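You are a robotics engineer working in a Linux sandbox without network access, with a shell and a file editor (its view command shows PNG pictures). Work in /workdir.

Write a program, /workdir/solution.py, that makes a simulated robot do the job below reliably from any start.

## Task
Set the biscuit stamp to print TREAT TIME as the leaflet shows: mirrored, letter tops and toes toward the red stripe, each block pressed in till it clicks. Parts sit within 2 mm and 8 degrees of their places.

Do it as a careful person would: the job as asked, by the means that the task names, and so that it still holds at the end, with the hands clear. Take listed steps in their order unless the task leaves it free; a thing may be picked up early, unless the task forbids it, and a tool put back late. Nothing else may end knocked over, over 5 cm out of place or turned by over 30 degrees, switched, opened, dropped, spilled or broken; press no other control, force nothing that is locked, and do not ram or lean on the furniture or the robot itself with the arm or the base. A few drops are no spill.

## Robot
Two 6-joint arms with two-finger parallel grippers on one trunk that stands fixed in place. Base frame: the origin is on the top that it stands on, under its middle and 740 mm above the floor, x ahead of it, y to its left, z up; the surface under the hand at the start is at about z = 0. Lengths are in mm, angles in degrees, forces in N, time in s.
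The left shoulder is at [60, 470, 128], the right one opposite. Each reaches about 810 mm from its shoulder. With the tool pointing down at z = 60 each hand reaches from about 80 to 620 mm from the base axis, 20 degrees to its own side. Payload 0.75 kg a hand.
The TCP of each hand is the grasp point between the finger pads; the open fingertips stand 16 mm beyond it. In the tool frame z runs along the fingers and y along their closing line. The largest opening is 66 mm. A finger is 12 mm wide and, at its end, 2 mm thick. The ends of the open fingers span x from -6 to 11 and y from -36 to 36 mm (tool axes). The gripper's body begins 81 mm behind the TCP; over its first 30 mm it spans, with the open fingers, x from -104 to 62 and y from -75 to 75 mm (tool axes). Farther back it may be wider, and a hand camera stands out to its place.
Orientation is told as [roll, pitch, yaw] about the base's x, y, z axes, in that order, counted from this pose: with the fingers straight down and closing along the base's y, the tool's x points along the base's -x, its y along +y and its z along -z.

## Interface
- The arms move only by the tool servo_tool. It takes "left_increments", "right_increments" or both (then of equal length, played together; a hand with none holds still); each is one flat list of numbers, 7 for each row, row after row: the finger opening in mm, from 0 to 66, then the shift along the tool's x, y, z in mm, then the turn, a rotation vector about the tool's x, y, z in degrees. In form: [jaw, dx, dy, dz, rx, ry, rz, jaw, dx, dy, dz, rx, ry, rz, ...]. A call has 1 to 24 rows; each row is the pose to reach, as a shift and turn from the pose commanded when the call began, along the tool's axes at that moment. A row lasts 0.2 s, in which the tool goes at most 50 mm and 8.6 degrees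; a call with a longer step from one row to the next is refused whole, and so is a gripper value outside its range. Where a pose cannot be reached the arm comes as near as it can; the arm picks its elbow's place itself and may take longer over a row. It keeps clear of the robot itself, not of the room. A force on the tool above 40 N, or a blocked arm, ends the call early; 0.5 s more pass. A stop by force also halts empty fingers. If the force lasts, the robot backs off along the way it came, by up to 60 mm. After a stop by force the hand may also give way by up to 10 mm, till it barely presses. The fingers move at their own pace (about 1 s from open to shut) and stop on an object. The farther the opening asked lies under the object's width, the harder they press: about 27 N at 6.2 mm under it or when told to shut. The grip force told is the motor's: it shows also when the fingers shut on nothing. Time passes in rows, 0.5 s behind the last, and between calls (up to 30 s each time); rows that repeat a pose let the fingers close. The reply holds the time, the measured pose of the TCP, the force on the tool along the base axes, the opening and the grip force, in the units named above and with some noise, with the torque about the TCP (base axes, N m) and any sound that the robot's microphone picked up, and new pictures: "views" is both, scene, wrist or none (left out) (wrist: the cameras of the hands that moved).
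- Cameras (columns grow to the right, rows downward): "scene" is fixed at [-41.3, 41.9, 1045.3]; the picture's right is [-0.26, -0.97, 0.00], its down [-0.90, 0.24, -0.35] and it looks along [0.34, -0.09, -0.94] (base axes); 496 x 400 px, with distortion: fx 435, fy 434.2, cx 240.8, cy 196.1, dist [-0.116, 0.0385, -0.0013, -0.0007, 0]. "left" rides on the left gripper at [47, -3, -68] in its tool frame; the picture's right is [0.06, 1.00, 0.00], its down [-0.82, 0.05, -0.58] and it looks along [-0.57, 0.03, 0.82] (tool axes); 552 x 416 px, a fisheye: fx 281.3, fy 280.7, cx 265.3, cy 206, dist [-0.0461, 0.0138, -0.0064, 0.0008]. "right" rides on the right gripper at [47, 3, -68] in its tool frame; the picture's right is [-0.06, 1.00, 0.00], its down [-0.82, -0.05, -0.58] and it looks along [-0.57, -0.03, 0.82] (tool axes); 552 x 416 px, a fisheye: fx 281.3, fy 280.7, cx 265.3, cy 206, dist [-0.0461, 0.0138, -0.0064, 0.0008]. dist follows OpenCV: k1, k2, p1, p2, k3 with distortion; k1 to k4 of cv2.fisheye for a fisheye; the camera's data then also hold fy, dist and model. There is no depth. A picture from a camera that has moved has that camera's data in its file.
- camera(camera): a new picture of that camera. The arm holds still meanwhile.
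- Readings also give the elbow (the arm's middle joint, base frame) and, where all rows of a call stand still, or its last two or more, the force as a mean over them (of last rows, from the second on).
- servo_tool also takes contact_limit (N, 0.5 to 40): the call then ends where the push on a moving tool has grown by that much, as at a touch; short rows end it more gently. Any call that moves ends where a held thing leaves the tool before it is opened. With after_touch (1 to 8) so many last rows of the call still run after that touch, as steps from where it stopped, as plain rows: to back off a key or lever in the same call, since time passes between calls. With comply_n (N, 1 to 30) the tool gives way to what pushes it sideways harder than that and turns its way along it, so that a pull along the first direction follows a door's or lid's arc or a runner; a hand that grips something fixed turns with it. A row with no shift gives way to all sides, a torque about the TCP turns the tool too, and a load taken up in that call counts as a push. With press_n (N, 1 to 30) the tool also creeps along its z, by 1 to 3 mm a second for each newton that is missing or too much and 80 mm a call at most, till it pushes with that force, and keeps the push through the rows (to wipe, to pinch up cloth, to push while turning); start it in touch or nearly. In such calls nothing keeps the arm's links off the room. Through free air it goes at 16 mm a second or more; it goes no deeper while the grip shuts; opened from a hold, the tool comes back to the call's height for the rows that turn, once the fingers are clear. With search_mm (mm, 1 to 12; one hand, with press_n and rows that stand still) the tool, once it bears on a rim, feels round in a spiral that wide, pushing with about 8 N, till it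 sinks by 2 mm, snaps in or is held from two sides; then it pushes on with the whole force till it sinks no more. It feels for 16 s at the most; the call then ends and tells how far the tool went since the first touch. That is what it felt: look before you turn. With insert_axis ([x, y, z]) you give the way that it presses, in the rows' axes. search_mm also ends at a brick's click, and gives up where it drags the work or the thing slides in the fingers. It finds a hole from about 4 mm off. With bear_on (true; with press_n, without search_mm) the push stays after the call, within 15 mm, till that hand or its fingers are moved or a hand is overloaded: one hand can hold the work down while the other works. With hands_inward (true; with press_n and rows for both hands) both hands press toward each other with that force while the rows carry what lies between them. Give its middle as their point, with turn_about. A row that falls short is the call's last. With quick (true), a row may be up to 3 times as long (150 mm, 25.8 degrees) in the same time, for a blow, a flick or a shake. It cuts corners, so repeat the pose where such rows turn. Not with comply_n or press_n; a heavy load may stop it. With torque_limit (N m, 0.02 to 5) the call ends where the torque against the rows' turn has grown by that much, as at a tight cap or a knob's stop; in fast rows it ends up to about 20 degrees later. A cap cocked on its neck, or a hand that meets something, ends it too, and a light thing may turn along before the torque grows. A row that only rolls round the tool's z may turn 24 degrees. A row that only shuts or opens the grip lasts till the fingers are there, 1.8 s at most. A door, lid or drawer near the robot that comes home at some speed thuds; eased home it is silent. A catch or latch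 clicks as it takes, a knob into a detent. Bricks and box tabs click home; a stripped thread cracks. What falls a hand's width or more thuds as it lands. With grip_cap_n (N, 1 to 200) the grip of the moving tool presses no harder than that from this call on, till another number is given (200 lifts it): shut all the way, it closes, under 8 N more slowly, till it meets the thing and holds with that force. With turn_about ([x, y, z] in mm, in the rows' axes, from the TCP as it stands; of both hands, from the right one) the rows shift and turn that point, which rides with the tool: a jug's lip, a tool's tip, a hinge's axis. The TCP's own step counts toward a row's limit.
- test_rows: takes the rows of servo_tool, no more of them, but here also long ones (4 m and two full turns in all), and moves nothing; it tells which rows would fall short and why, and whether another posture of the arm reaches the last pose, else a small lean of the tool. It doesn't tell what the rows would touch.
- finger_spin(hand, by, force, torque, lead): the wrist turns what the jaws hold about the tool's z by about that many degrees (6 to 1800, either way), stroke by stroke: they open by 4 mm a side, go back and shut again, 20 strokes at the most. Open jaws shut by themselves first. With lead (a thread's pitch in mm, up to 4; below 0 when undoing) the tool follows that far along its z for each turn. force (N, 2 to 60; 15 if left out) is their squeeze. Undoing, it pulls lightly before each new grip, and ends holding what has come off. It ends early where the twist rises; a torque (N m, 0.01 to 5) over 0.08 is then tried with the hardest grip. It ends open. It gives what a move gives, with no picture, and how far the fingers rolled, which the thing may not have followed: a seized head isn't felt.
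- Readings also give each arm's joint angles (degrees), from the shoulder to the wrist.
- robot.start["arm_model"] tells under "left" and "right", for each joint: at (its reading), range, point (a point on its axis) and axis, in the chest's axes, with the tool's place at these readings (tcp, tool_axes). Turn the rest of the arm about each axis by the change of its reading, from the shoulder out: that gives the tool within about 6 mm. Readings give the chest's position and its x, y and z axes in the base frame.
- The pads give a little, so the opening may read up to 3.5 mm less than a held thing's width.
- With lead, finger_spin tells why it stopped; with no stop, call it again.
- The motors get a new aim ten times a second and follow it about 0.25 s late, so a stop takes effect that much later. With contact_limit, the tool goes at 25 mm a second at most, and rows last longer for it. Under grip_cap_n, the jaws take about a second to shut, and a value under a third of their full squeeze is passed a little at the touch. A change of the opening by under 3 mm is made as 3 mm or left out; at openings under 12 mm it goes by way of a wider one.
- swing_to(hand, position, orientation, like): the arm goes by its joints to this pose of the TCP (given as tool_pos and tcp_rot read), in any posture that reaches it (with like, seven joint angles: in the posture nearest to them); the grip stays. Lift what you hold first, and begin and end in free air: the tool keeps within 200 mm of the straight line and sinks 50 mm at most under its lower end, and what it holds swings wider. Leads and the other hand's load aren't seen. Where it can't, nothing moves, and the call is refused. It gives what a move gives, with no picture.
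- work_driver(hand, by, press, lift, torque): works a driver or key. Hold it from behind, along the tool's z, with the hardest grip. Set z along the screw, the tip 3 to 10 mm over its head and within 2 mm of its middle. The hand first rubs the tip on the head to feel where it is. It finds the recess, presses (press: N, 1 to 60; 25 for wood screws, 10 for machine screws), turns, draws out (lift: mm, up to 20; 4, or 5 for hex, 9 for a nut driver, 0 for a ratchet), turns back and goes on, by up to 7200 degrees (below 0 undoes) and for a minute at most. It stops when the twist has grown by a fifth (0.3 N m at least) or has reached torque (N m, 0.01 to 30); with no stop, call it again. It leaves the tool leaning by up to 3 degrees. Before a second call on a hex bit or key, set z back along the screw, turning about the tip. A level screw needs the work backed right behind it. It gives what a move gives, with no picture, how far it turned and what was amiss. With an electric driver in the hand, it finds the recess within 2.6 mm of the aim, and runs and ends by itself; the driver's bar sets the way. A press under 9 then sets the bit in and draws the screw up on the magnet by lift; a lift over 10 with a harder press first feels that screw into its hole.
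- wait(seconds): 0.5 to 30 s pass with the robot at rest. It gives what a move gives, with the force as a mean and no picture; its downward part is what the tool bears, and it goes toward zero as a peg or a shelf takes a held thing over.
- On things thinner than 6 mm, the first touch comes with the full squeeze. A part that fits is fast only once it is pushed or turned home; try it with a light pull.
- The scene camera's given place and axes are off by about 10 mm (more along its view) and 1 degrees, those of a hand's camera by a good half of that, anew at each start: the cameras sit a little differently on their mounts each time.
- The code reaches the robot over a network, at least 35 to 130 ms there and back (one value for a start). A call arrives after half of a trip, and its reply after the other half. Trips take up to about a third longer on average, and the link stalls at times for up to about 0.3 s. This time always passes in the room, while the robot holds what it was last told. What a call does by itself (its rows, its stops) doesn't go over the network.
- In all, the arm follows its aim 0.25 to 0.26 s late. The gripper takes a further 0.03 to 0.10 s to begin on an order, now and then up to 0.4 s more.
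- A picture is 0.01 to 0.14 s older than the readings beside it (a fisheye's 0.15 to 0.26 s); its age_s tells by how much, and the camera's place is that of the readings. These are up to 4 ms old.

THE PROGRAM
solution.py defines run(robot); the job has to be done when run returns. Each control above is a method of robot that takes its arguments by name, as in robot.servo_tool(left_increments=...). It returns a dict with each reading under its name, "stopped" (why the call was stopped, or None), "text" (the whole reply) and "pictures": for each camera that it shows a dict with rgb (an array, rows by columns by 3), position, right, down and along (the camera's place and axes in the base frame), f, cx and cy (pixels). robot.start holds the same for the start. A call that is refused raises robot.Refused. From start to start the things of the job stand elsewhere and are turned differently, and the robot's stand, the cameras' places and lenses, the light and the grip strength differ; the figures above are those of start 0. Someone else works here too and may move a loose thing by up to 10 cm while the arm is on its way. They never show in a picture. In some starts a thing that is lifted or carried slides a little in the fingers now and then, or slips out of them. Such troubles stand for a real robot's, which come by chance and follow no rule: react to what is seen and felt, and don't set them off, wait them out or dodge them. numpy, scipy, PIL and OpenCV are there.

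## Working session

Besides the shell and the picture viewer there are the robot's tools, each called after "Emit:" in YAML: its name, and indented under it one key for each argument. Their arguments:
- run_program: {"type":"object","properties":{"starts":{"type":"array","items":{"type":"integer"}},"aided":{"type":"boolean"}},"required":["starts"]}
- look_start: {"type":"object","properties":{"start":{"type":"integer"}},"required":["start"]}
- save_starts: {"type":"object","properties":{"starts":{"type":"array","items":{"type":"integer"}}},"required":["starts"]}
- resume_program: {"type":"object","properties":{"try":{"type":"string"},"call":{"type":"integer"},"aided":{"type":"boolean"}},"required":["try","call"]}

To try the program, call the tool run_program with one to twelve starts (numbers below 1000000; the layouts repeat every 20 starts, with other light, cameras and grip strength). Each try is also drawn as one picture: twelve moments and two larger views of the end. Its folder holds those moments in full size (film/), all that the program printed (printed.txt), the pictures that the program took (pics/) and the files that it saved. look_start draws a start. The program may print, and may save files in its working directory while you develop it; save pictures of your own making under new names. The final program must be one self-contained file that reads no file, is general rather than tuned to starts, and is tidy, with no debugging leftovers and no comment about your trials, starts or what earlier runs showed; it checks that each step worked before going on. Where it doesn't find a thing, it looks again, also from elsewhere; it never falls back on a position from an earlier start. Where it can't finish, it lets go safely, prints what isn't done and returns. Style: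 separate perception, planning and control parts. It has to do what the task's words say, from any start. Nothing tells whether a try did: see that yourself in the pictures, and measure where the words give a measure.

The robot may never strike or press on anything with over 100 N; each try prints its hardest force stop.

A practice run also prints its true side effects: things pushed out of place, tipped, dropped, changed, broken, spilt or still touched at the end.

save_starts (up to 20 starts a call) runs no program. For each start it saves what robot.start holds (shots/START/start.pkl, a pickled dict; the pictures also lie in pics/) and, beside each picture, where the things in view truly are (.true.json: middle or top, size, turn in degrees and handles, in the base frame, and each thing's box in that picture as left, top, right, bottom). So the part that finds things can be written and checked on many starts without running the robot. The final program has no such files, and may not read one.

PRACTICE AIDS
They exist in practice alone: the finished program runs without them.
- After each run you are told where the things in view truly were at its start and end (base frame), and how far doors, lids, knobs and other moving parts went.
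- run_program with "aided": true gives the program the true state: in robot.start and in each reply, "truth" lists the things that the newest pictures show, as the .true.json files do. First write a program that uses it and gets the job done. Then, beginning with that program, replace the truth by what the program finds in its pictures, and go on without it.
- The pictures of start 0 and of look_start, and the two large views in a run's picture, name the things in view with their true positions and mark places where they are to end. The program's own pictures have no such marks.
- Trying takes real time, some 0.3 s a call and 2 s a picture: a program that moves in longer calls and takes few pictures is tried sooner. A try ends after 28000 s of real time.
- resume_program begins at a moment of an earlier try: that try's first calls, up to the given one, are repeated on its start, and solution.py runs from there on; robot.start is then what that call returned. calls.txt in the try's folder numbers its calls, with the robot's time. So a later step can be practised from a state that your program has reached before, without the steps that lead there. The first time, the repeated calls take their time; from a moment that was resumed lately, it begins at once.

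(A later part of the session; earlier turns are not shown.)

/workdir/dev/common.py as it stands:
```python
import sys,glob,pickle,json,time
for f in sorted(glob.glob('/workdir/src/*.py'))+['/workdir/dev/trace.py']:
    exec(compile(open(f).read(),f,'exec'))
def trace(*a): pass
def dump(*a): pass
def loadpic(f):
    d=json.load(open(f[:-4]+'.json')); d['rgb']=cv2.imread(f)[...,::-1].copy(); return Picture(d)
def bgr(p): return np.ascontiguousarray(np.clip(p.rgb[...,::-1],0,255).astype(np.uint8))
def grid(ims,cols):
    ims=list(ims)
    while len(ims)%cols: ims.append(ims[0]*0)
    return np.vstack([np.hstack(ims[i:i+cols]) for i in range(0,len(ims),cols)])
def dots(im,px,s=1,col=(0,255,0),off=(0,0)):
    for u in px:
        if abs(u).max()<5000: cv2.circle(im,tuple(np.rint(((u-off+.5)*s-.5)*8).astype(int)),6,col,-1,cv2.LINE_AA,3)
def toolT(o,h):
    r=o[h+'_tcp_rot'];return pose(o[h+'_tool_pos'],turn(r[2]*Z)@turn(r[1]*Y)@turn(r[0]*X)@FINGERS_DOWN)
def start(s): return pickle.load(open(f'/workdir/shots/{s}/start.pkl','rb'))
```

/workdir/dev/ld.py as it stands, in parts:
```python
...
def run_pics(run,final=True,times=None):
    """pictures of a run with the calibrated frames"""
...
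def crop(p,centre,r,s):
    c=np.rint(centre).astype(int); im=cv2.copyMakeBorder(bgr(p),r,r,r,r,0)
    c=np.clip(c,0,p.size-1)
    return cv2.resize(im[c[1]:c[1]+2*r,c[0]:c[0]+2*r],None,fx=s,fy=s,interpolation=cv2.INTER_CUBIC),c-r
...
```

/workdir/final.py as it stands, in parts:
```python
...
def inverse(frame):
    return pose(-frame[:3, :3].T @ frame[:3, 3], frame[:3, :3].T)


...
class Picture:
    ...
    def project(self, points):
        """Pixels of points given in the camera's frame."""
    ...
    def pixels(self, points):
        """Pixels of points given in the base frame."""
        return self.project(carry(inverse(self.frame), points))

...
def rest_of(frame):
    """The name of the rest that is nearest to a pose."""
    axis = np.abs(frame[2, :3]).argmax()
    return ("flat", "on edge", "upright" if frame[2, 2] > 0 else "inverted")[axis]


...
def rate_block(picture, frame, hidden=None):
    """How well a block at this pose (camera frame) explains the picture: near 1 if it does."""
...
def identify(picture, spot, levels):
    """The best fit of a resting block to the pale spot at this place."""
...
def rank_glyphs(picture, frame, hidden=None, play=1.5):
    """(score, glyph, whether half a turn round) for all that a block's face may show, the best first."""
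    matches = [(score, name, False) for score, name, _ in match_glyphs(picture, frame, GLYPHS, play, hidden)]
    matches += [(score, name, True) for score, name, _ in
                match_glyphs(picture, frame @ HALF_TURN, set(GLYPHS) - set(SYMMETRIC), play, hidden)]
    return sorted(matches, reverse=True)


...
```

```bash
cd /workdir; cat src/j_plan.py; cp final.py final_030.py; ./b.sh
```

```text
# ---- taking and setting down --------------------------------------------------
#
# The hand can't lean far enough to put a lying block straight into the bar.  So it takes the block
# with a lean one way, sets it down upright with a lean the other way, and takes it again from above.
# A block that is out of reach for that is first carried to a better place.

HOLD = np.array([3.5, 0.0, 13.0])     # the middle of a gripped block in the tool frame
HOVER, ABOVE_SEAT = 28.0, 30.0        # heights from which the hand looks and goes straight down
PINCH = 56.0                          # the opening for a block of unknown pose
LEANS = (0, -20, 20, -40, 32, -48)
TIPS_NEEDED = {"upright": 0, "flat": 1, "on edge": 1, "inverted": 2}
# From roomy to cramped: how much wider than the block the jaws open, how much higher they grip, the clearance needed.
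FITS = ((16, 0, 4.0), (8, 3, 2.0), (7, 5, -1.5))


class Grasp:
    """An arm's hold on a block: that one's pose in the tool frame and its width between the pads."""

    def __init__(self, arm, hold, width, cramped):
        self.arm, self.hold, self.width = arm, hold, width
        self.opening, self.margin = width + FITS[cramped][0], FITS[cramped][2]
        self.cramped, self.direct, self.tries, self.mark, self.dipped = cramped, False, 0, None, False

    def tool(self, frame):
        return frame @ inverse(self.hold)


def grasps(arms, frame, cramped=0):
    """The ways to take a resting block."""
    for axis, sign, lean in itertools.product(np.flatnonzero(np.abs(frame[2, :3]) < 0.5), (1, -1), LEANS):
        middle = frame[:3, 3] + frame[:3, axis] * (BLOCK[0] + BLOCK[1])[axis] / 2 + FITS[cramped][1] * Z
        tool = tool_pose(middle, heading(sign * frame[:3, axis]) - 90, lean) @ pose(-HOLD)
        for arm in arms:
            yield Grasp(arm, inverse(tool) @ frame, (BLOCK[1] - BLOCK[0])[axis], cramped)


def grounded(frame):
    """A resting block's pose, put right down on the nearest level."""
    height = frame[2, 3] - RESTS[rest_of(frame)][1]
    return shifted(frame, min((level - height for level in (0.0, BOARD_TOP, BAR_TOP)), key=abs) * Z)


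def lowest_point(frame):
    """The height of a block's lowest corner."""
    return min(carry(frame, box_corners(*box))[:, 2].min() for box in (HEAD, FOOT, GLYPH))


def tilt(frame):
    return angle_between(frame, levelled(frame))


def releases(hold):
    """Poses of the tool, at yaw 0, in which a block held so touches down at the origin and comes to rest."""
    for up in np.vstack([hold[:3, :3].T, -hold[:3, :3].T]):
        needed = np.degrees(np.arctan2(up[0], -up[2]))
        for lean in {np.clip(needed, -40, 32), np.clip(needed, -48, 40)}:
            if abs(up[1]) < 0.3 and abs(lean - needed) < 16:
                tool = tool_pose((0, 0, 0), 0, lean)
                yield shifted(tool, -np.r_[(tool @ hold)[:2, 3], lowest_point(tool @ hold)])


def effort(arm, tools, since):
    """A cost for poses of the tool: it grows far from a posture or the shoulder, and near the joints' limits."""
    kinematics = arm.kinematics
    postures = kinematics.posture(tools)
    room = np.minimum(kinematics.room(postures), kinematics.room(kinematics.posture(shifted(tools, HOVER * Z))))
    stretch = np.maximum(0, np.linalg.norm(tools[..., :3, 3] - kinematics.shoulder, axis=-1) - 580)
    cost = 0.2 * np.abs(postures - since).max(-1) + 3 * np.maximum(0, 20 - room) + 0.5 * stretch
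    return np.where(room > 4, cost, np.inf)


def has_room(world, grasp, tools, block):
    """Whether the open hand fits at these poses, which lie just over the ground, and on its way down to them."""
    kinematics = grasp.arm.kinematics
    return np.all([world.clearance(kinematics, kinematics.posture(shifted(tools, up * Z)), grasp.opening, block)
                   > grasp.margin for up in (3, HOVER)], 0)


def plan_pocket(world, grasp, glyph):
    """The pocket's number and the block's pose there (bar frame) for a block held so, or None."""
    arm, (x, _, z), options = grasp.arm, grasp.hold[:3, 3] - HOLD, []
    if abs(grasp.hold[1, 1]) < 0.9 or grasp.hold[2, 2] > -0.992 or abs(x) > 3.5 or not -3 < z < 5:
        return None
    for index in set(range(len(ROW))) - world.filled:
        if glyph in (ROW[index], None):
            for place in (seat(index), seat(index) @ HALF_TURN)[:1 + (glyph in SYMMETRIC or glyph is None)]:
                neighbours = len(world.filled & {index - 1, index + 1})
                cost = effort(arm, grasp.tool(world.bar @ place), arm.true_joints) + 10 * neighbours ** 2
                options.append((cost, index, place))
    cost, *best = min(options, key=lambda option: option[0], default=[np.inf])
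    return best if cost < np.inf else None


class PocketSearch:
    """Where to aim a block: each time that it stops on an edge, the pocket is less likely to lie there."""

    OFFSETS = np.stack(np.meshgrid(*[np.arange(-3.6, 3.7, 0.15)] * 2, [0]), -1)[:, :, 0]

    def __init__(self, target):
        self.target = target
        squares = (self.OFFSETS ** 2).sum(-1)
        self.chance = np.exp(-squares / (2 * 0.5 ** 2)) + 0.04 * np.exp(-squares / (2 * 1.4 ** 2))

    def best(self):
        chance = cv2.GaussianBlur(self.chance, (0, 0), 4)
        return self.target @ pose(self.OFFSETS.reshape(-1, 3)[chance.argmax()])

    def missed(self, tool, play):
        """Note a stop with the tool at this pose; `play` is the room along and across the bar."""
        offset = (inverse(self.target) @ tool)[:2, 3]
        self.chance *= 1 - 0.8 * np.exp(-(((self.OFFSETS[..., :2] - offset) / play) ** 4).sum(-1))


def plan_press(world, arms, index):
    """An arm, and its tool's pose in the bar's frame, that has its shut fingers on the block in a pocket."""
    tools = [tool_pose(carry(seat(index), GLYPH[1][2] * Z), yaw) @ pose(-FINGER_END) for yaw in (0, 180)]
    return min(itertools.product(arms, tools),
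               key=lambda pair: effort(pair[0], world.bar @ pair[1], pair[0].true_joints))


def plan_pinch(world, arms, position):
    """(arm, tool pose) to shut the fingers on a block of unknown pose, as low and as near as there is room for."""
    ways = sorted(itertools.product((0, -3, 3, -6, 6), (4, 9, 14, 20)), key=lambda way: abs(way[0]) + way[1])
    for (aside, up), yaws in itertools.product(ways, ((0, 180), (90, 270))):
        tools = [tool_pose(position + up * Z, heading(world.bar[:3, 0]) + yaw) @ pose(aside * X - FINGER_END)
                 for yaw in yaws]
        options = [(effort(arm, tool, arm.true_joints), arm, tool) for arm, tool in itertools.product(arms, tools)]
        for cost, arm, tool in sorted(options, key=lambda option: option[0]):
            posture = arm.kinematics.posture(tool)
            if cost < np.inf and all(world.clearance(arm.kinematics, posture, jaw)[0] > 2 for jaw in (14, 34, PINCH)):
                return arm, tool
    return None


def plan_lay_down(world, grasp):
    """A pose of the tool, turned as it is, with its load a little over a free place; or None."""
    arm, rotation = grasp.arm, grasp.arm.tool[:3, :3]
    spots, gaps = world.free_spots()
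    tools = pose(spots + 30 * Z - rotation @ grasp.hold[:3, 3], rotation)
    costs = effort(arm, tools, arm.true_joints) + np.maximum(0, 70 - gaps)
    for i in np.argsort(costs):
        if costs[i] < np.inf and has_room(world, grasp, tools[i], None)[0]:
            return tools[i]
    return None


def advances(world, grasp, frame, glyph):
    """Whether a block taken so can go into the bar or be tipped."""
    tips = TIPS_NEEDED[rest_of(frame)]
    if not tips:
        return plan_pocket(world, grasp, glyph) is not None
    return any(TIPS_NEEDED[rest_of(tool @ grasp.hold)] < tips for tool in releases(grasp.hold))


class SetDown:
    """The tool's pose at the release, the block's pose after it, and whether it can be taken onward from there."""

    def __init__(self, cost, tool, frame, onward):
        self.cost, self.tool, self.frame, self.onward = cost, tool, frame, onward


def plan_set_down(world, arms, grasp, block, tool_now):
    """Where to set a held block down so that it is tipped as far as can be and easy to take again, or None."""
    arm, options = grasp.arm, []
    spots, gaps = world.free_spots(block)
    spins = np.array([turn(yaw * Z) for yaw in range(0, 360, 20)])
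    places = pose(spots[:, None], spins).reshape(-1, 4, 4)
    away = np.linalg.norm(spots - tool_now[:3, 3], axis=1) + np.linalg.norm(spots - world.bar[:3, 3], axis=1)
    base = np.repeat(np.maximum(0, 70 - gaps) + 0.1 * away, len(spins))
    for release in releases(grasp.hold):
        rest = rest_of(release @ grasp.hold)
        resting = pose(RESTS[rest][1] * Z, levelled(release @ grasp.hold)[:3, :3])
        costs = base + effort(arm, places @ release, arm.kinematics.posture(tool_now)) + 1000 * TIPS_NEEDED[rest] \
            + 2 * tilt(release @ grasp.hold)
        chosen = np.flatnonzero(costs < np.inf)
        tools, frames, costs = places[chosen] @ release, places[chosen] @ resting, costs[chosen]
        onward = [other for other in grasps(arms, resting) if advances(world, other, resting, block.glyph)]
        after = {other: arm.kinematics.posture(tools) if other is arm else other.true_joints for other in arms}
        efforts = np.reshape([effort(other.arm, other.tool(frames), after[other.arm])
                              + 100 * min(2, block.times_tried(other.hold)) for other in onward],
                             (len(onward), len(chosen)))
        for part in np.array_split(np.argsort(costs + efforts.min(0, initial=400))[:600], 20):
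            part = part[has_room(world, grasp, tools[part], block)] if len(part) else part
            extra = np.full(len(part), 400.0)
            for other, row in zip(onward, efforts[:, part]):
                reached = np.flatnonzero(row < extra)
                if len(reached):
                    reached = reached[has_room(world, other, other.tool(frames[part[reached]]), block)]
                    extra[reached] = row[reached]
            options += [SetDown(costs[i] + more, tools[i], frames[i], more < 400) for i, more in zip(part, extra)]
            if (extra < 400).any():
                break
    return min(options, key=lambda option: option.cost, default=None)


def plan_grasp(world, arms, blocks):
    """The next block and a grasp that brings it nearer to its pocket, else one that carries it to a better place."""
    options = []
    for block, cramped in itertools.product(blocks, range(len(FITS))):
        frame = grounded(block.frame)
        for grasp in grasps(arms, frame, cramped):
            tool = grasp.tool(frame)
            cost = effort(grasp.arm, tool, grasp.arm.true_joints)
            if cost < np.inf:
                grasp.direct = not cramped and advances(world, grasp, frame, block.glyph)
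                detour = 600 * TIPS_NEEDED[rest_of(frame)] + 300 * (1 + block.carries) * (not grasp.direct)
                awkward = 900 * cramped + 100 * (abs(grasp.hold[1, 2]) > 0.5) + 60 * (1 + tool[2, 2]) \
                    + 40 * (tool[2, 0] > 0.1)
                cost += detour + awkward + 250 * block.times_tried(grasp.hold) + 700 * max(0, block.attempts - 4)
                options.append((cost, block, grasp, tool))
    for _, block, grasp, tool in sorted(options, key=lambda option: option[0]):
        if has_room(world, grasp, tool, block)[0]:
            if grasp.direct and rest_of(block.frame) == "upright":
                return block, grasp
            plan = plan_set_down(world, arms, grasp, block, tool)
            if plan and (plan.onward or TIPS_NEEDED[rest_of(plan.frame)] < TIPS_NEEDED[rest_of(block.frame)]):
                return block, grasp
    return None


def renew_grasp(world, block, old, planned):
    """The same grasp on a block that has been seen anew, or None if it no longer serves."""
    frame, kinematics = grounded(block.frame), old.arm.kinematics
    for grasp in grasps([old.arm], frame, old.cramped):
        tool = grasp.tool(frame)
        same_lean = abs(tool[2, 0] - planned[2, 0]) < 0.01
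        if same_lean and distance(tool, planned) < 12 and angle_between(tool, planned) < 12:
            grasp.margin -= 1.5
            if kinematics.room(kinematics.posture(tool)) > 1 and has_room(world, grasp, tool, block)[0] \
                    and (not old.direct or advances(world, grasp, frame, block.glyph)):
                return grasp
    return None
```

Emit:
run_program:
  starts: [306]
  aided: false

```text
start 306: the program ran to its end; ended at 2250 s after 1182 calls; force stops 0; side effects: none; picture: runs/031_start306/film.png
truly, at the start (base frame, mm): type block middle [361.0, -62.0, 21.0], turned -60.0 degrees; type block middle [297.0, 17.0, 21.0], turned 46.0 degrees; type block middle [364.0, -210.0, 21.0], turned 79.0 degrees; type block middle [343.0, 34.0, 21.0], turned -38.0 degrees; type block middle [121.0, 343.0, 21.0], turned 144.0 degrees; type block middle [81.0, -137.0, 21.0], turned 137.0 degrees; type block middle [126.0, 15.0, 21.0], turned 166.0 degrees; type block middle [110.0, -73.0, 21.0], turned -80.0 degrees; type block middle [226.0, -281.0, 21.0], turned 145.0 degrees; type block middle [334.0, 207.0, 21.0], turned 12.0 degrees; type block middle [315.0, -168.0, 21.0], turned -26.0 degrees; type block middle [263.0, 216.0, 21.0], turned -79.0 degrees; stamp parts board middle [235.0, 30.0, 10.0], turned -90.0 degrees; stamp leaflet middle [568.0, -111.0, 133.0], turned -93.0 degrees; stamp bar middle [183.0, 30.0, 28.0], turned -90.0 degrees; carton leaflet middle [581.0, 360.0, 133.0], turned 90.0 degrees
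truly, at the end (base frame, mm): type block middle [182.0, -70.0, 49.0], turned -90.0 degrees; type block middle [182.0, 110.0, 49.0], turned -90.0 degrees; type block middle [182.0, 92.0, 49.0], turned -90.0 degrees; type block middle [182.0, 74.0, 49.0], turned -90.0 degrees; type block middle [121.0, 343.0, 21.0], turned 144.0 degrees; type block middle [182.0, 38.0, 49.0], turned 90.0 degrees; type block middle [182.0, 56.0, 49.0], turned -90.0 degrees; type block middle [182.0, 2.0, 49.0], turned -90.0 degrees; type block middle [182.0, -16.0, 49.0], turned -90.0 degrees; type block middle [182.0, -34.0, 49.0], turned -90.0 degrees; type block middle [182.0, 20.0, 49.0], turned -90.0 degrees; type block middle [182.0, 128.0, 49.0], turned -90.0 degrees; carton leaflet middle [581.0, 360.0, 133.0], turned 90.0 degrees
Trying again: the fingers didn't close on the block.
Trying again: the fingers didn't close on the block.
Trying again: the fingers didn't close on the block.
Trying again: the fingers didn't close on the block.
Trying again: the fingers didn't close on the block.
Trying again: the fingers didn't close on the block.
Trying again: the fingers didn't close on the block.
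Trying again: the fingers didn't close on the block.
Trying again: the fingers didn't close on the block.
Trying again: the fingers didn't close on the block.
Not done: the right block hasn't clicked into pocket 11 (T).
```

```bash
cd /workdir; cat src/i_paths.py; grep -n "identify \[1[012][0-9]\.\|PINCH\|TROUBLE\|PLAN" runs/031_start306/out.txt | tail -60 | cut -c1-170
```

```text
# =============================================================================
# Planning
# =============================================================================

# Sections through a finger (z, x from, x to, y from, y to; y counted from its pad) and boxes of the hand's body.
FINGER_SECTIONS = ((16, -1.6, 8.7, 0, 2), (6, -5.5, 11, 0, 6), (-7, -11, 14, 1, 12), (-21, -19, 19, 2, 20),
                   (-34, -27, 26, 3, 29), (-50, -25, 23, 4, 30), (-68, -25, 23, 4, 30))
HAND_BOXES = (((-38, -75, -100), (28, 75, -76)), ((30, -12, -92), (62, 12, -76)), ((40, -10, -76), (54, 10, -66)),
              ((-104, -26, -135), (-55, 26, -81)), ((-42, -42, -228), (42, 42, -128)))
BODY_MARGIN, FOREARM_RADIUS = 6.0, 40.0


def lattice(low, high, spacing):
    """Points on the surface of a box."""
    axes = [np.linspace(a, b, int(np.ceil((b - a) / spacing)) + 1) for a, b in zip(low, high)]
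    points = np.array(list(itertools.product(*axes)))
    return points[(np.isclose(points, low) | np.isclose(points, high)).any(1)]


FINGER_POINTS = np.vstack([lattice((x0, y0, z), (x1, y1, z), 15) for z, x0, x1, y0, y1 in FINGER_SECTIONS])
BODY_POINTS = np.vstack([lattice(low, high, 22 if high[2] > -90 else 45) for low, high in HAND_BOXES])


class World:
    """What is known of the room: the bar, the board, the loose blocks and the pockets that are filled."""

    def __init__(self, shoulders):
        self.bar = self.board = None
        self.blocks, self.filled = [], set()
        # The robot's own stand, as (x, y, radius, top).
        self.posts = np.array([(0, 0, 26, 1200), (0, 0, 54, 75)] + [
            (x + ahead, y, radius, top) for x, y, _ in shoulders
            for ahead, radius, top in ((0, 112, 80), (0, 62, 170), (-140, 80, 80))], np.float32)

    @property
    def counted(self):
        """How many blocks are set or lie in a known way."""
        return len(self.filled) + sum(block.sure for block in self.blocks)

    def boxes(self, blocks):
        """Obstacles as (frame, low corner, high corner)."""
        boxes = [(pose(), (-2000, -2000, -200), (2000, 2000, 0))]
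        if self.board is not None:
            boxes += [(self.board, *box) for box in (BOARD, *CRADLE, BEHIND_BOARD)]
            boxes += [(self.board @ LEAFLET_FACE, (-600, 0, 0), (600, 200, 310)), (self.bar, *BAR)]
            boxes += [(self.bar @ seat(index), *BLOCK) for index in self.filled]
        return boxes + [(block.frame, *BLOCK) if block.sure else (pose(block.position), (-20, -20, -12), (20, 20, 18))
                        for block in blocks]

    def distances(self, points, blocks):
        """From each point to the nearest obstacle, with these loose blocks; below 0 inside one."""
        frames, low, high = (np.array(part, np.float32) for part in zip(*self.boxes(blocks)))
        rotations = frames[:, :3, :3]
        middles = np.einsum("ki,kij->kj", frames[:, :3, 3], rotations) + (low + high) / 2
        flat = points.reshape(-1, 3).T.astype(np.float32)
        local = rotations.transpose(2, 0, 1).reshape(-1, 3) @ flat
        beyond = np.abs(local.reshape(3, len(frames), -1) - middles.T[..., None]) - (high - low).T[..., None] / 2
        gaps = np.sqrt((np.maximum(beyond, 0) ** 2).sum(0)) + np.minimum(beyond.max(0), 0)
        x, y, radius, top = self.posts.T[..., None]
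        posts = np.maximum(np.hypot(flat[0] - x, flat[1] - y) - radius, flat[2] - top)
        return np.minimum(gaps.min(0), posts.min(0)).reshape(points.shape[:-1])

    def clearance(self, kinematics, joints, opening, ignore=None, load=None):
        """How far the hand, its load (a pose in the tool frame) and the forearm stay from everything."""
        tools, pivots, _ = kinematics.chain(np.atleast_2d(joints))
        finger = FINGER_POINTS + opening / 2 * Y
        near = np.vstack([finger, finger * [1, -1, 1]] + ([] if load is None else [carry(load, lattice(*BLOCK, 13))]))
        shares = np.linspace(0, 1, 9)[:, None]
        forearm = pivots[:, 2:3] * shares + pivots[:, 4:5] * (1 - shares)
        points = np.concatenate([carry(tools, np.vstack([near, BODY_POINTS])), forearm], 1)
        margins = np.r_[[0] * len(near), [BODY_MARGIN] * len(BODY_POINTS), [FOREARM_RADIUS] * len(shares)]
        return (self.distances(points, [block for block in self.blocks if block is not ignore]) - margins).min(1)

    def free_spots(self, ignore=None):
        """Places on the board where a block can be set down, and how far each is from other things."""
        spots = np.array(list(itertools.product(np.arange(-280, 281, 20), np.arange(-85, 186, 15), [BOARD[1][2]])))
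        gaps = np.linalg.norm(np.maximum(np.abs(spots[:, :2]) - np.max(CRADLE, (0, 1))[:2] - [5, 0], 0), axis=1) + 20
        spots = carry(self.board, spots)
        for x, y, radius, _ in self.posts:
            gaps = np.minimum(gaps, np.hypot(spots[:, 0] - x, spots[:, 1] - y) - radius - 50)
        for block in self.blocks:
            if block is not ignore:
                gaps = np.minimum(gaps, np.linalg.norm((spots - block.position)[:, :2], axis=1))
        return spots[gaps > 48], gaps[gaps > 48]

    def inside_board(self, position):
        """How far a place lies within the board's edges."""
        local = carry(inverse(self.board), position)
        return min(*(local - BOARD[0])[:2], *(BOARD[1] - local)[:2])

    def in_work_area(self, position):
        return position[0] > 20 and self.inside_board(position) > -150

    def levels(self, position):
        """Heights that a block at this place may rest on, the likeliest first."""
        inside = self.inside_board(position)
        return [BOARD_TOP] if inside > 25 else [0.0] if inside < -25 else [BOARD_TOP, 0.0][::1 if inside > 0 else -1]


def sweep(kinematics, postures, step, swing=7.0):
    """Joint angles from posture to posture, at most `step` mm and `swing` degrees of the tool apart."""
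    path = [postures[0]]
    for goal in postures[1:]:
        tools = kinematics.forward(np.linspace(path[-1], goal, 9))
        pace = max(max(distance(a, b) / step, angle_between(a, b) / swing) for a, b in zip(tools, tools[1:]))
        if pace > 1e-3:
            path += list(np.linspace(path[-1], goal, int(np.ceil(8 * pace)) + 1)[1:])
    return np.array(path if len(path) > 1 else 2 * path)


# Ways to leave a place: up, back toward the shoulder and away from the robot's stand.
DETOURS = ((25, 0, 0), (25, 20, 0), (55, 0, 0), (55, 45, 0), (55, 0, 60),
           (100, 0, 0), (50, 120, 0), (110, 110, 0), (110, 220, 0))


def route(world, kinematics, start, goal, opening, load=None):
    """The lowest way between two postures that keeps well clear of everything, else a slower, narrow one, or None."""
    def detours(joints):
        tool = kinematics.forward(joints)
        inward = unit((kinematics.shoulder - tool[:3, 3]) * [1, 1, 0])
        options = [(0, joints)]
        for up, back, ahead in DETOURS:
            posture = kinematics.posture(shifted(tool, up * Z + back * inward + ahead * X))
            posture[5] = joints[5] + wrap(posture[5] - joints[5])
            if kinematics.room(posture) > 0:
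                options.append((up + 0.5 * (back + ahead), posture))
        return options

    ways = []
    for (_, first), (_, last) in sorted(itertools.product(detours(start), detours(goal)),
                                        key=lambda pair: pair[0][0] + pair[1][0]):
        path = sweep(kinematics, [start, first, last, goal], 20.0)
        gaps = world.clearance(kinematics, path, opening, load=load)
        rows = np.arange(len(path))
        needed = np.minimum(18.0, np.minimum(gaps[0] + 2.0 * rows, gaps[-1] + 2.0 * rows[::-1]) - 2.0)
        if (gaps >= needed).all():
            return sweep(kinematics, [start, first, last, goal], 38.0)[1:]
        if gaps.min() >= min(8.0, gaps[0] - 1, gaps[-1] - 1):
            ways.append(((needed - gaps).max(), path))
    return min(ways, key=lambda way: way[0])[1][1:] if ways else None


LOOK_AT = np.array([10.0, 0.0, 72.0])     # a place in the tool frame that the hand camera sees well
ASLANT, FROM_ABOVE = -15, 15              # leans of the hand for two kinds of view


def viewpoints(world, arms, position, farther=0.0, wanted=ASLANT):
    """(arm, posture) from which a hand camera sees a place from near, the best first."""
    options, others = [], [block for block in world.blocks if np.linalg.norm(block.position - position) > 25]
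    for arm in arms:
        for lean in (-15, 0, 15, 30):
            tools = np.array([tool_pose(position, yaw, lean) for yaw in range(-180, 180, 20)])
            tools = tools @ pose(-LOOK_AT - farther * Z)
            postures = arm.kinematics.posture(tools)
            room = arm.kinematics.room(postures)
            costs = 1.5 * abs(lean - wanted) + 0.25 * np.abs(postures - arm.true_joints).max(1) \
                + 2 * np.maximum(0, 20 - room) + 0.3 * np.linalg.norm(position - arm.kinematics.shoulder)
            options += [(costs[i], arm, postures[i], tools[i]) for i in np.flatnonzero(room > 3)]
    for _, arm, posture, tool in sorted(options, key=lambda option: option[0]):
        sight = np.linspace(position, carry(tool, arm.calibration.seen_mount[:3, 3]), 12)[3:]
        if world.clearance(arm.kinematics, posture, OPEN)[0] > 12 and world.distances(sight, others).min() > 3:
            yield arm, posture


539:1083 PINCH left [117.5  342.47  12.  ] [117.55 335.97  48.  ]
541:1092 TROUBLE the fingers didn't close on the block
558:1168   identify [104.32 -22.93] inverted [106.45 -37.85  22.72] -0.64 whole False
568:1198   identify [120.  340.9] flat [120.67 341.22  23.37] 0.08 whole True
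570:1206   identify [117.17 345.62] flat [120.84 340.47  22.97] 0.17 whole True
575:1219   identify [116.3  345.77] flat [121.5  341.13  22.59] 0.08 whole True
578:1226   identify [117.5  343.24] flat [121.79 344.82   9.41] 0.04 whole True
579:1226 PINCH left [117.5  343.24  12.  ] [117.55 336.74  48.  ]
581:1235 TROUBLE the fingers didn't close on the block
608:1336   identify [115.98 346.11] flat [121.59 341.05  22.84] 0.09 whole True
611:1344   identify [118.79 342.16] flat [121.   340.82  22.5 ] 0.18 whole True
613:1352   identify [118.69 344.88] flat [121.08 340.37  23.02] 0.21 whole True
618:1359   identify [100.74 207.24] on edge [108.36 205.03  24.  ] -1.0 whole False
620:1359   identify [118.24 342.24] flat [121.96 340.88  23.31] 0.12 whole True
624:1359 PINCH left [118.24 342.24  12.  ] [118.28 335.74  48.  ]
626:1369 TROUBLE the fingers didn't close on the block
636:1398   identify [127.5  161.53] inverted [119.52 155.56  22.5 ] -1.0 whole False
649:1470   identify [127.5  162.52] on edge [119.53 152.69  24.  ] -1.0 whole False
655:1482   identify [120.   340.43] flat [120.73 341.02  23.25] 0.08 whole True
657:1488   identify [118.41 343.1 ] flat [120.88 340.43  22.51] 0.18 whole True
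663:1497   identify [118.08 342.37] flat [120.2  340.89  23.03] 0.22 whole True
666:1504   identify [116.75 346.98] flat [121.77 340.92  22.7 ] 0.08 whole True
667:1504 PINCH left [116.75 346.98  12.  ] [116.83 337.48  48.  ]
669:1515 TROUBLE the fingers didn't close on the block
695:1616   identify [127.5  160.51] on edge [117.16 149.21  24.  ] -1.0 whole False
697:1620   identify [122.5  346.83] flat [119.02 340.71  22.82] -0.06 whole True
699:1625   identify [118.57 346.47] flat [121.17 340.95  22.42] 0.12 whole True
703:1633   identify [120.   341.77] flat [120.67 341.34  23.22] 0.12 whole True
706:1637   identify [118.33 342.79] flat [120.47 340.87  23.2 ] 0.23 whole True
708:1637 PINCH left [118.33 342.79  12.  ] [118.38 336.29  48.  ]
710:1645 TROUBLE the fingers didn't close on the block
730:1736   identify [127.5  162.12] inverted [117.45 153.07  22.5 ] -1.0 whole False
734:1747   identify [119.24 341.91] flat [121.23 341.09  23.08] 0.22 whole True
736:1755   identify [118.32 345.47] flat [120.63 340.52  22.99] 0.24 whole True
741:1768   identify [117.84 346.49] flat [121.55 340.91  22.86] 0.07 whole True
743:1775   identify [117.5  342.29] flat [119.49 340.81  21.46] -0.01 whole True
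744:1775 PINCH left [117.5  342.29  12.  ] [117.55 335.79  48.  ]
746:1784 TROUBLE the fingers didn't close on the block
775:1890   identify [127.5  162.98] inverted [119.24 153.59  22.5 ] -1.0 whole False
783:1915   identify [120.   340.83] flat [120.65 341.21  23.59] 0.15 whole True
785:1922   identify [117.67 343.95] flat [120.71 340.76  22.28] 0.22 whole True
790:1931   identify [116.92 340.46] flat [120.38 340.77  23.56] 0.39 whole True
792:1937   identify [115.68 347.14] flat [121.61 340.82  22.94] 0.07 whole True
793:1937 PINCH left [115.68 347.14  12.  ] [115.74 337.64  48.  ]
795:1948 TROUBLE the fingers didn't close on the block
799:1954 PINCH left [179.7  109.09  43.78] [179.73 105.59  79.78]
801:1962 TROUBLE the fingers didn't close on the block
824:2053   identify [127.5  161.43] inverted [119.45 155.41  22.5 ] -1.0 whole False
828:2064   identify [120.   342.05] flat [120.84 341.29  23.16] 0.13 whole True
830:2072   identify [117.78 344.86] flat [120.72 340.65  22.69] 0.2 whole True
835:2085   identify [117.45 346.91] flat [121.4  341.21  22.61] 0.1 whole True
837:2092   identify [117.5  341.78] flat [121.43 344.5    9.51] -0.03 whole True
838:2092 PINCH left [117.5  341.78  12.  ] [117.54 335.28  48.  ]
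840:2102 TROUBLE the fingers didn't close on the block
863:2194   identify [120.   341.58] flat [120.84 341.17  23.35] -0.02 whole True
865:2202   identify [117.18 344.48] flat [120.8  340.63  22.88] 0.22 whole True
870:2215   identify [116.84 346.29] flat [121.53 341.06  22.91] 0.07 whole True
872:2222   identify [117.5  343.36] flat [119.68 341.14  21.5 ] 0.06 whole True
873:2222 PINCH left [117.5  343.36  12.  ] [117.55 336.86  48.  ]
875:2231 TROUBLE the fingers didn't close on the block
```

```bash
cd /workdir; cat dev/ld.py; ls dev; ls runs/031_start306 | head; ls runs/031_start306/dbg | wc -l; grep -n "identify \[1[12][0-9.]* *3" runs/031_start306/out.txt | head -20 | cut -c1-170; ls runs | wc -l
```

```text
exec(open('/workdir/dev/common.py').read())
import os
def load_trace(run):
    L=[]
    with open(f'/workdir/runs/{run}/trace.pkl','rb') as f:
        while True:
            try: L.append(pickle.load(f))
            except EOFError: break
    return L
def run_pics(run,final=True,times=None):
    """pictures of a run with the calibrated frames"""
    L=load_trace(run); s=int(run.split('start')[1].split('_')[0])
    st=start(s) if s<20 else [d for t,d in L if t=='start'][0]
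    calls=[d for t,d in L if t=='call' and d['pics']]
    out=[]
    for h in('left','right'):
        fs=sorted(glob.glob(f'/workdir/runs/{run}/pics/*_{h}.png'),key=lambda f:int(os.path.basename(f).split('_')[0]))[1:]
        cs=[c for c in calls if h in c['pics']]
        k=Kinematics(st,h)
        for f,c in zip(fs,cs):
            if times is not None and not any(abs(c["reply"]["t"]-t)<1.01 for t in times): continue
            cal=Calibration(k,(cs[-1] if final else c)['mount']); cal.values=(cs[-1] if final else c)['cal']
            p=loadpic(f); p.name=os.path.basename(f)[:-4]; p.hand=h; p.joints=c['joints']; p.frame=cal.camera(p.joints); p.tool=k.forward(p.joints+cal.offsets); p.opening=c['reply'][h+'_opening']; p.call=c; p.mount=cal.mount()
            cover_fingers(p,cal.mount(),p.opening); out.append(p)
    return sorted(out,key=lambda p:int(p.name.split('_')[0]))
def crop(p,centre,r,s):
    c=np.rint(centre).astype(int); im=cv2.copyMakeBorder(bgr(p),r,r,r,r,0)
    c=np.clip(c,0,p.size-1)
    return cv2.resize(im[c[1]:c[1]+2*r,c[0]:c[0]+2*r],None,fx=s,fy=s,interpolation=cv2.INTER_CUBIC),c-r
def saved_pics(f='/workdir/v/pics013.pkl'):
    out=[]
    for d in pickle.load(open(f,'rb')):
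        p=Picture.__new__(Picture); p.__dict__.update(d)
        if 'held' in d: h=Fit(None); h.__dict__.update(d['held']); p.held=h
        out.append(p)
    return out
def wake(p):
    p.rgb=p.rgb.astype(np.float32); p.smooth=cv2.GaussianBlur(p.rgb,(0,0),.7); return p
D.npy
Ts003.pkl
b1.py
b2.py
b3.py
b4.py
bf.pkl
cal.pkl
calls.py
cam.py
common.py
e1.py
e10.py
e11.py
e12.py
e2.py
e3.py
e4.py
e5.py
e6.py
e7.py
e8.py
e90.py
e91.py
e92.py
e93.py
e94.py
e95.py
ed.py
f1.py
f2.py
f3.py
f4.py
f5.py
g1.py
g2.py
g3.py
g4.py
g5.py
gl.pkl
ins.py
kin.py
ld.py
m.py
mk_final.py
mont.py
plot.py
self.pkl
sum.py
t1.py
t10.py
t11.py
t12.py
t13.py
t14.py
t15.py
t16.py
t17.py
t18.py
t19.py
t2.py
t20.py
t21.py
t22.py
t23.py
t24.py
t25.py
t26.py
t27.py
t3.py
t30.py
t31.py
t32.py
t33.py
t34.py
t35.py
t4.py
t40.py
t41.py
t42.py
t43.py
t44.py
t45.py
t46.py
t47.py
t48.py
t49.py
t5.py
t50.py
t51.py
t52.py
t53.py
t54.py
t55.py
t6.py
t7.py
t8.py
t9.py
trace.py
x_drop.py
x_fine.py
x_fric.py
x_self.py
xh.py
xlib.py
calls.txt
dbg
film
film.png
out.txt
pics
printed.txt
solution.py
trace.pkl
245
24:104   identify [115.74 344.58] flat [121.5  340.86  22.88] 0.1 whole True
27:112   identify [117.94 342.42] flat [120.85 341.16  22.94] 0.23 whole True
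29:120   identify [116.42 344.56] flat [120.87 340.67  22.89] 0.21 whole True
35:126   identify [117.86 342.49] flat [122.01 340.82  23.38] 0.16 whole True
65:169   identify [120.3   13.93] flat [127.28  13.61  21.84] 0.94 whole False
528:1055   identify [120.   342.37] flat [120.65 341.33  23.47] 0.14 whole True
530:1062   identify [116.59 344.56] flat [120.7  340.46  22.85] 0.2 whole True
536:1076   identify [117.68 347.06] flat [121.62 341.09  22.62] 0.08 whole True
538:1083   identify [117.5  342.47] flat [121.22 344.27  10.18] -0.0 whole True
568:1198   identify [120.  340.9] flat [120.67 341.22  23.37] 0.08 whole True
570:1206   identify [117.17 345.62] flat [120.84 340.47  22.97] 0.17 whole True
575:1219   identify [116.3  345.77] flat [121.5  341.13  22.59] 0.08 whole True
578:1226   identify [117.5  343.24] flat [121.79 344.82   9.41] 0.04 whole True
608:1336   identify [115.98 346.11] flat [121.59 341.05  22.84] 0.09 whole True
611:1344   identify [118.79 342.16] flat [121.   340.82  22.5 ] 0.18 whole True
613:1352   identify [118.69 344.88] flat [121.08 340.37  23.02] 0.21 whole True
620:1359   identify [118.24 342.24] flat [121.96 340.88  23.31] 0.12 whole True
655:1482   identify [120.   340.43] flat [120.73 341.02  23.25] 0.08 whole True
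657:1488   identify [118.41 343.1 ] flat [120.88 340.43  22.51] 0.18 whole True
663:1497   identify [118.08 342.37] flat [120.2  340.89  23.03] 0.22 whole True
66
```

```bash
cd /workdir; cat dev/common.py; grep -n "def redness" -A6 src/*.py; cat > dev/t60.py <<'EOF'
exec(open('/workdir/dev/ld.py').read())
P=run_pics('031_start306',times=[104,112,120,126,1055,1062,1076,1083])
ims=[]
for p in P:
    spot=np.array([119,343,22.])
    f=identify(p,spot,[12.,0.])
    fr=inverse(p.frame)@f.frame
    r=rate_block(p,fr); print(p.name,rest_of(f.frame),f.frame[:3,3],round(f.rating,2),round(f.support,2),np.round(rate_block.parts,2), [(round(float(x),2),n) for x,n,t in rank_glyphs(p,fr)[:1]])
    u=p.project(fr[:3,3]); im,o=crop(p,u,55,3)
    ims.append(im)
    c=np.rint(u).astype(int); print('   block',p.smooth[c[1],c[0]])
    for d in ((0,40),(0,-40),(40,0),(-40,0)):
        w=p.pixels(np.array([121+d[0],343+d[1],0.])); w=np.clip(np.rint(w),0,p.size-1).astype(int); print('   ',d,np.round(p.smooth[w[1],w[0]]),end='')
    print()
cv2.imwrite('/tmp/m.png',np.vstack([np.hstack(ims[:4]),np.hstack(ims[4:8])]))
EOF
python dev/t60.py
```

```text
import sys,glob,pickle,json,time
for f in sorted(glob.glob('/workdir/src/*.py'))+['/workdir/dev/trace.py']:
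    exec(compile(open(f).read(),f,'exec'))
def trace(*a): pass
def dump(*a): pass
def loadpic(f):
    d=json.load(open(f[:-4]+'.json')); d['rgb']=cv2.imread(f)[...,::-1].copy(); return Picture(d)
def bgr(p): return np.ascontiguousarray(np.clip(p.rgb[...,::-1],0,255).astype(np.uint8))
def grid(ims,cols):
    ims=list(ims)
    while len(ims)%cols: ims.append(ims[0]*0)
    return np.vstack([np.hstack(ims[i:i+cols]) for i in range(0,len(ims),cols)])
def dots(im,px,s=1,col=(0,255,0),off=(0,0)):
    for u in px:
        if abs(u).max()<5000: cv2.circle(im,tuple(np.rint(((u-off+.5)*s-.5)*8).astype(int)),6,col,-1,cv2.LINE_AA,3)
def toolT(o,h):
    r=o[h+'_tcp_rot'];return pose(o[h+'_tool_pos'],turn(r[2]*Z)@turn(r[1]*Y)@turn(r[0]*X)@FINGERS_DOWN)
def start(s): return pickle.load(open(f'/workdir/shots/{s}/start.pkl','rb'))
src/d_bar.py:27:def redness(rgb):
src/d_bar.py-28-    return (rgb[..., 0] - 1.6 * rgb[..., 1] + 0.6 * rgb[..., 2]) / (rgb.sum(-1) / 3 + 20)
src/d_bar.py-29-
src/d_bar.py-30-
src/d_bar.py-31-def bar_pattern(xs, ys):
src/d_bar.py-32-    """How blue and how red the bar's top is, seen straight from above."""
src/d_bar.py-33-    x, y = np.meshgrid(xs, ys)
068_left flat [121.47 340.88  22.84] 0.1 0.97 [0.98 0.   0.   0.01 0.87 0.  ] []
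   block [253.85 254.06 209.45]
    (0, 40) [139.  85.  43.]    (0, -40) [122. 108.  93.]    (40, 0) [117. 102.  90.]    (-40, 0) [102.  89.  77.]
073_left flat [120.85 341.14  22.92] 0.24 1.0 [0.98 0.   0.   0.   0.74 0.  ] []
   block [254.97 254.87 208.1 ]
    (0, 40) [126.  79.  43.]    (0, -40) [108.  95.  82.]    (40, 0) [115.  83.  63.]    (-40, 0) [99. 70. 51.]
077_left flat [120.86 340.7   22.84] 0.21 1.0 [0.98 0.   0.   0.03 0.74 0.  ] []
   block [254.9  240.74 192.56]
    (0, 40) [133.  82.  41.]    (0, -40) [106.  93.  80.]    (40, 0) [110.  97.  85.]    (-40, 0) [97. 85. 73.]
080_left flat [122.03 340.84  23.4 ] 0.16 1.0 [0.98 0.   0.   0.   0.81 0.  ] []
   block [254.95 254.91 215.44]
    (0, 40) [126.  78.  41.]    (0, -40) [112.  98.  85.]    (40, 0) [101.  77.  61.]    (-40, 0) [113.  82.  64.]
683_left flat [120.66 341.33  23.51] 0.12 0.91 [0.93 0.   0.   0.   0.8  0.  ] []
   block [254.99 254.97 220.48]
    (0, 40) [138.  88.  51.]    (0, -40) [112.  99.  85.]    (40, 0) [120.  88.  68.]    (-40, 0) [104.  74.  55.]
686_left flat [120.71 340.42  22.92] 0.2 1.0 [0.98 0.   0.   0.03 0.74 0.  ] []
   block [254.63 254.41 209.4 ]
    (0, 40) [145.  89.  46.]    (0, -40) [112.  98.  85.]    (40, 0) [119. 107.  92.]    (-40, 0) [108.  95.  83.]
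690_left flat [121.59 341.12  22.57] 0.1 0.97 [0.97 0.   0.   0.02 0.85 0.  ] []
   block [254.5  243.03 194.37]
    (0, 40) [125.  76.  37.]    (0, -40) [111.  97.  84.]    (40, 0) [107.  95.  82.]    (-40, 0) [95. 83. 72.]
692_left flat [119.97 341.11  21.3 ] 0.03 0.83 [0.92 0.   0.   0.   0.89 0.  ] []
   block [254.59 254.19 225.82]
    (0, 40) [163. 103.  59.]    (0, -40) [107.  93.  81.]    (40, 0) [124. 108.  95.]    (-40, 0) [105.  91.  79.]
```

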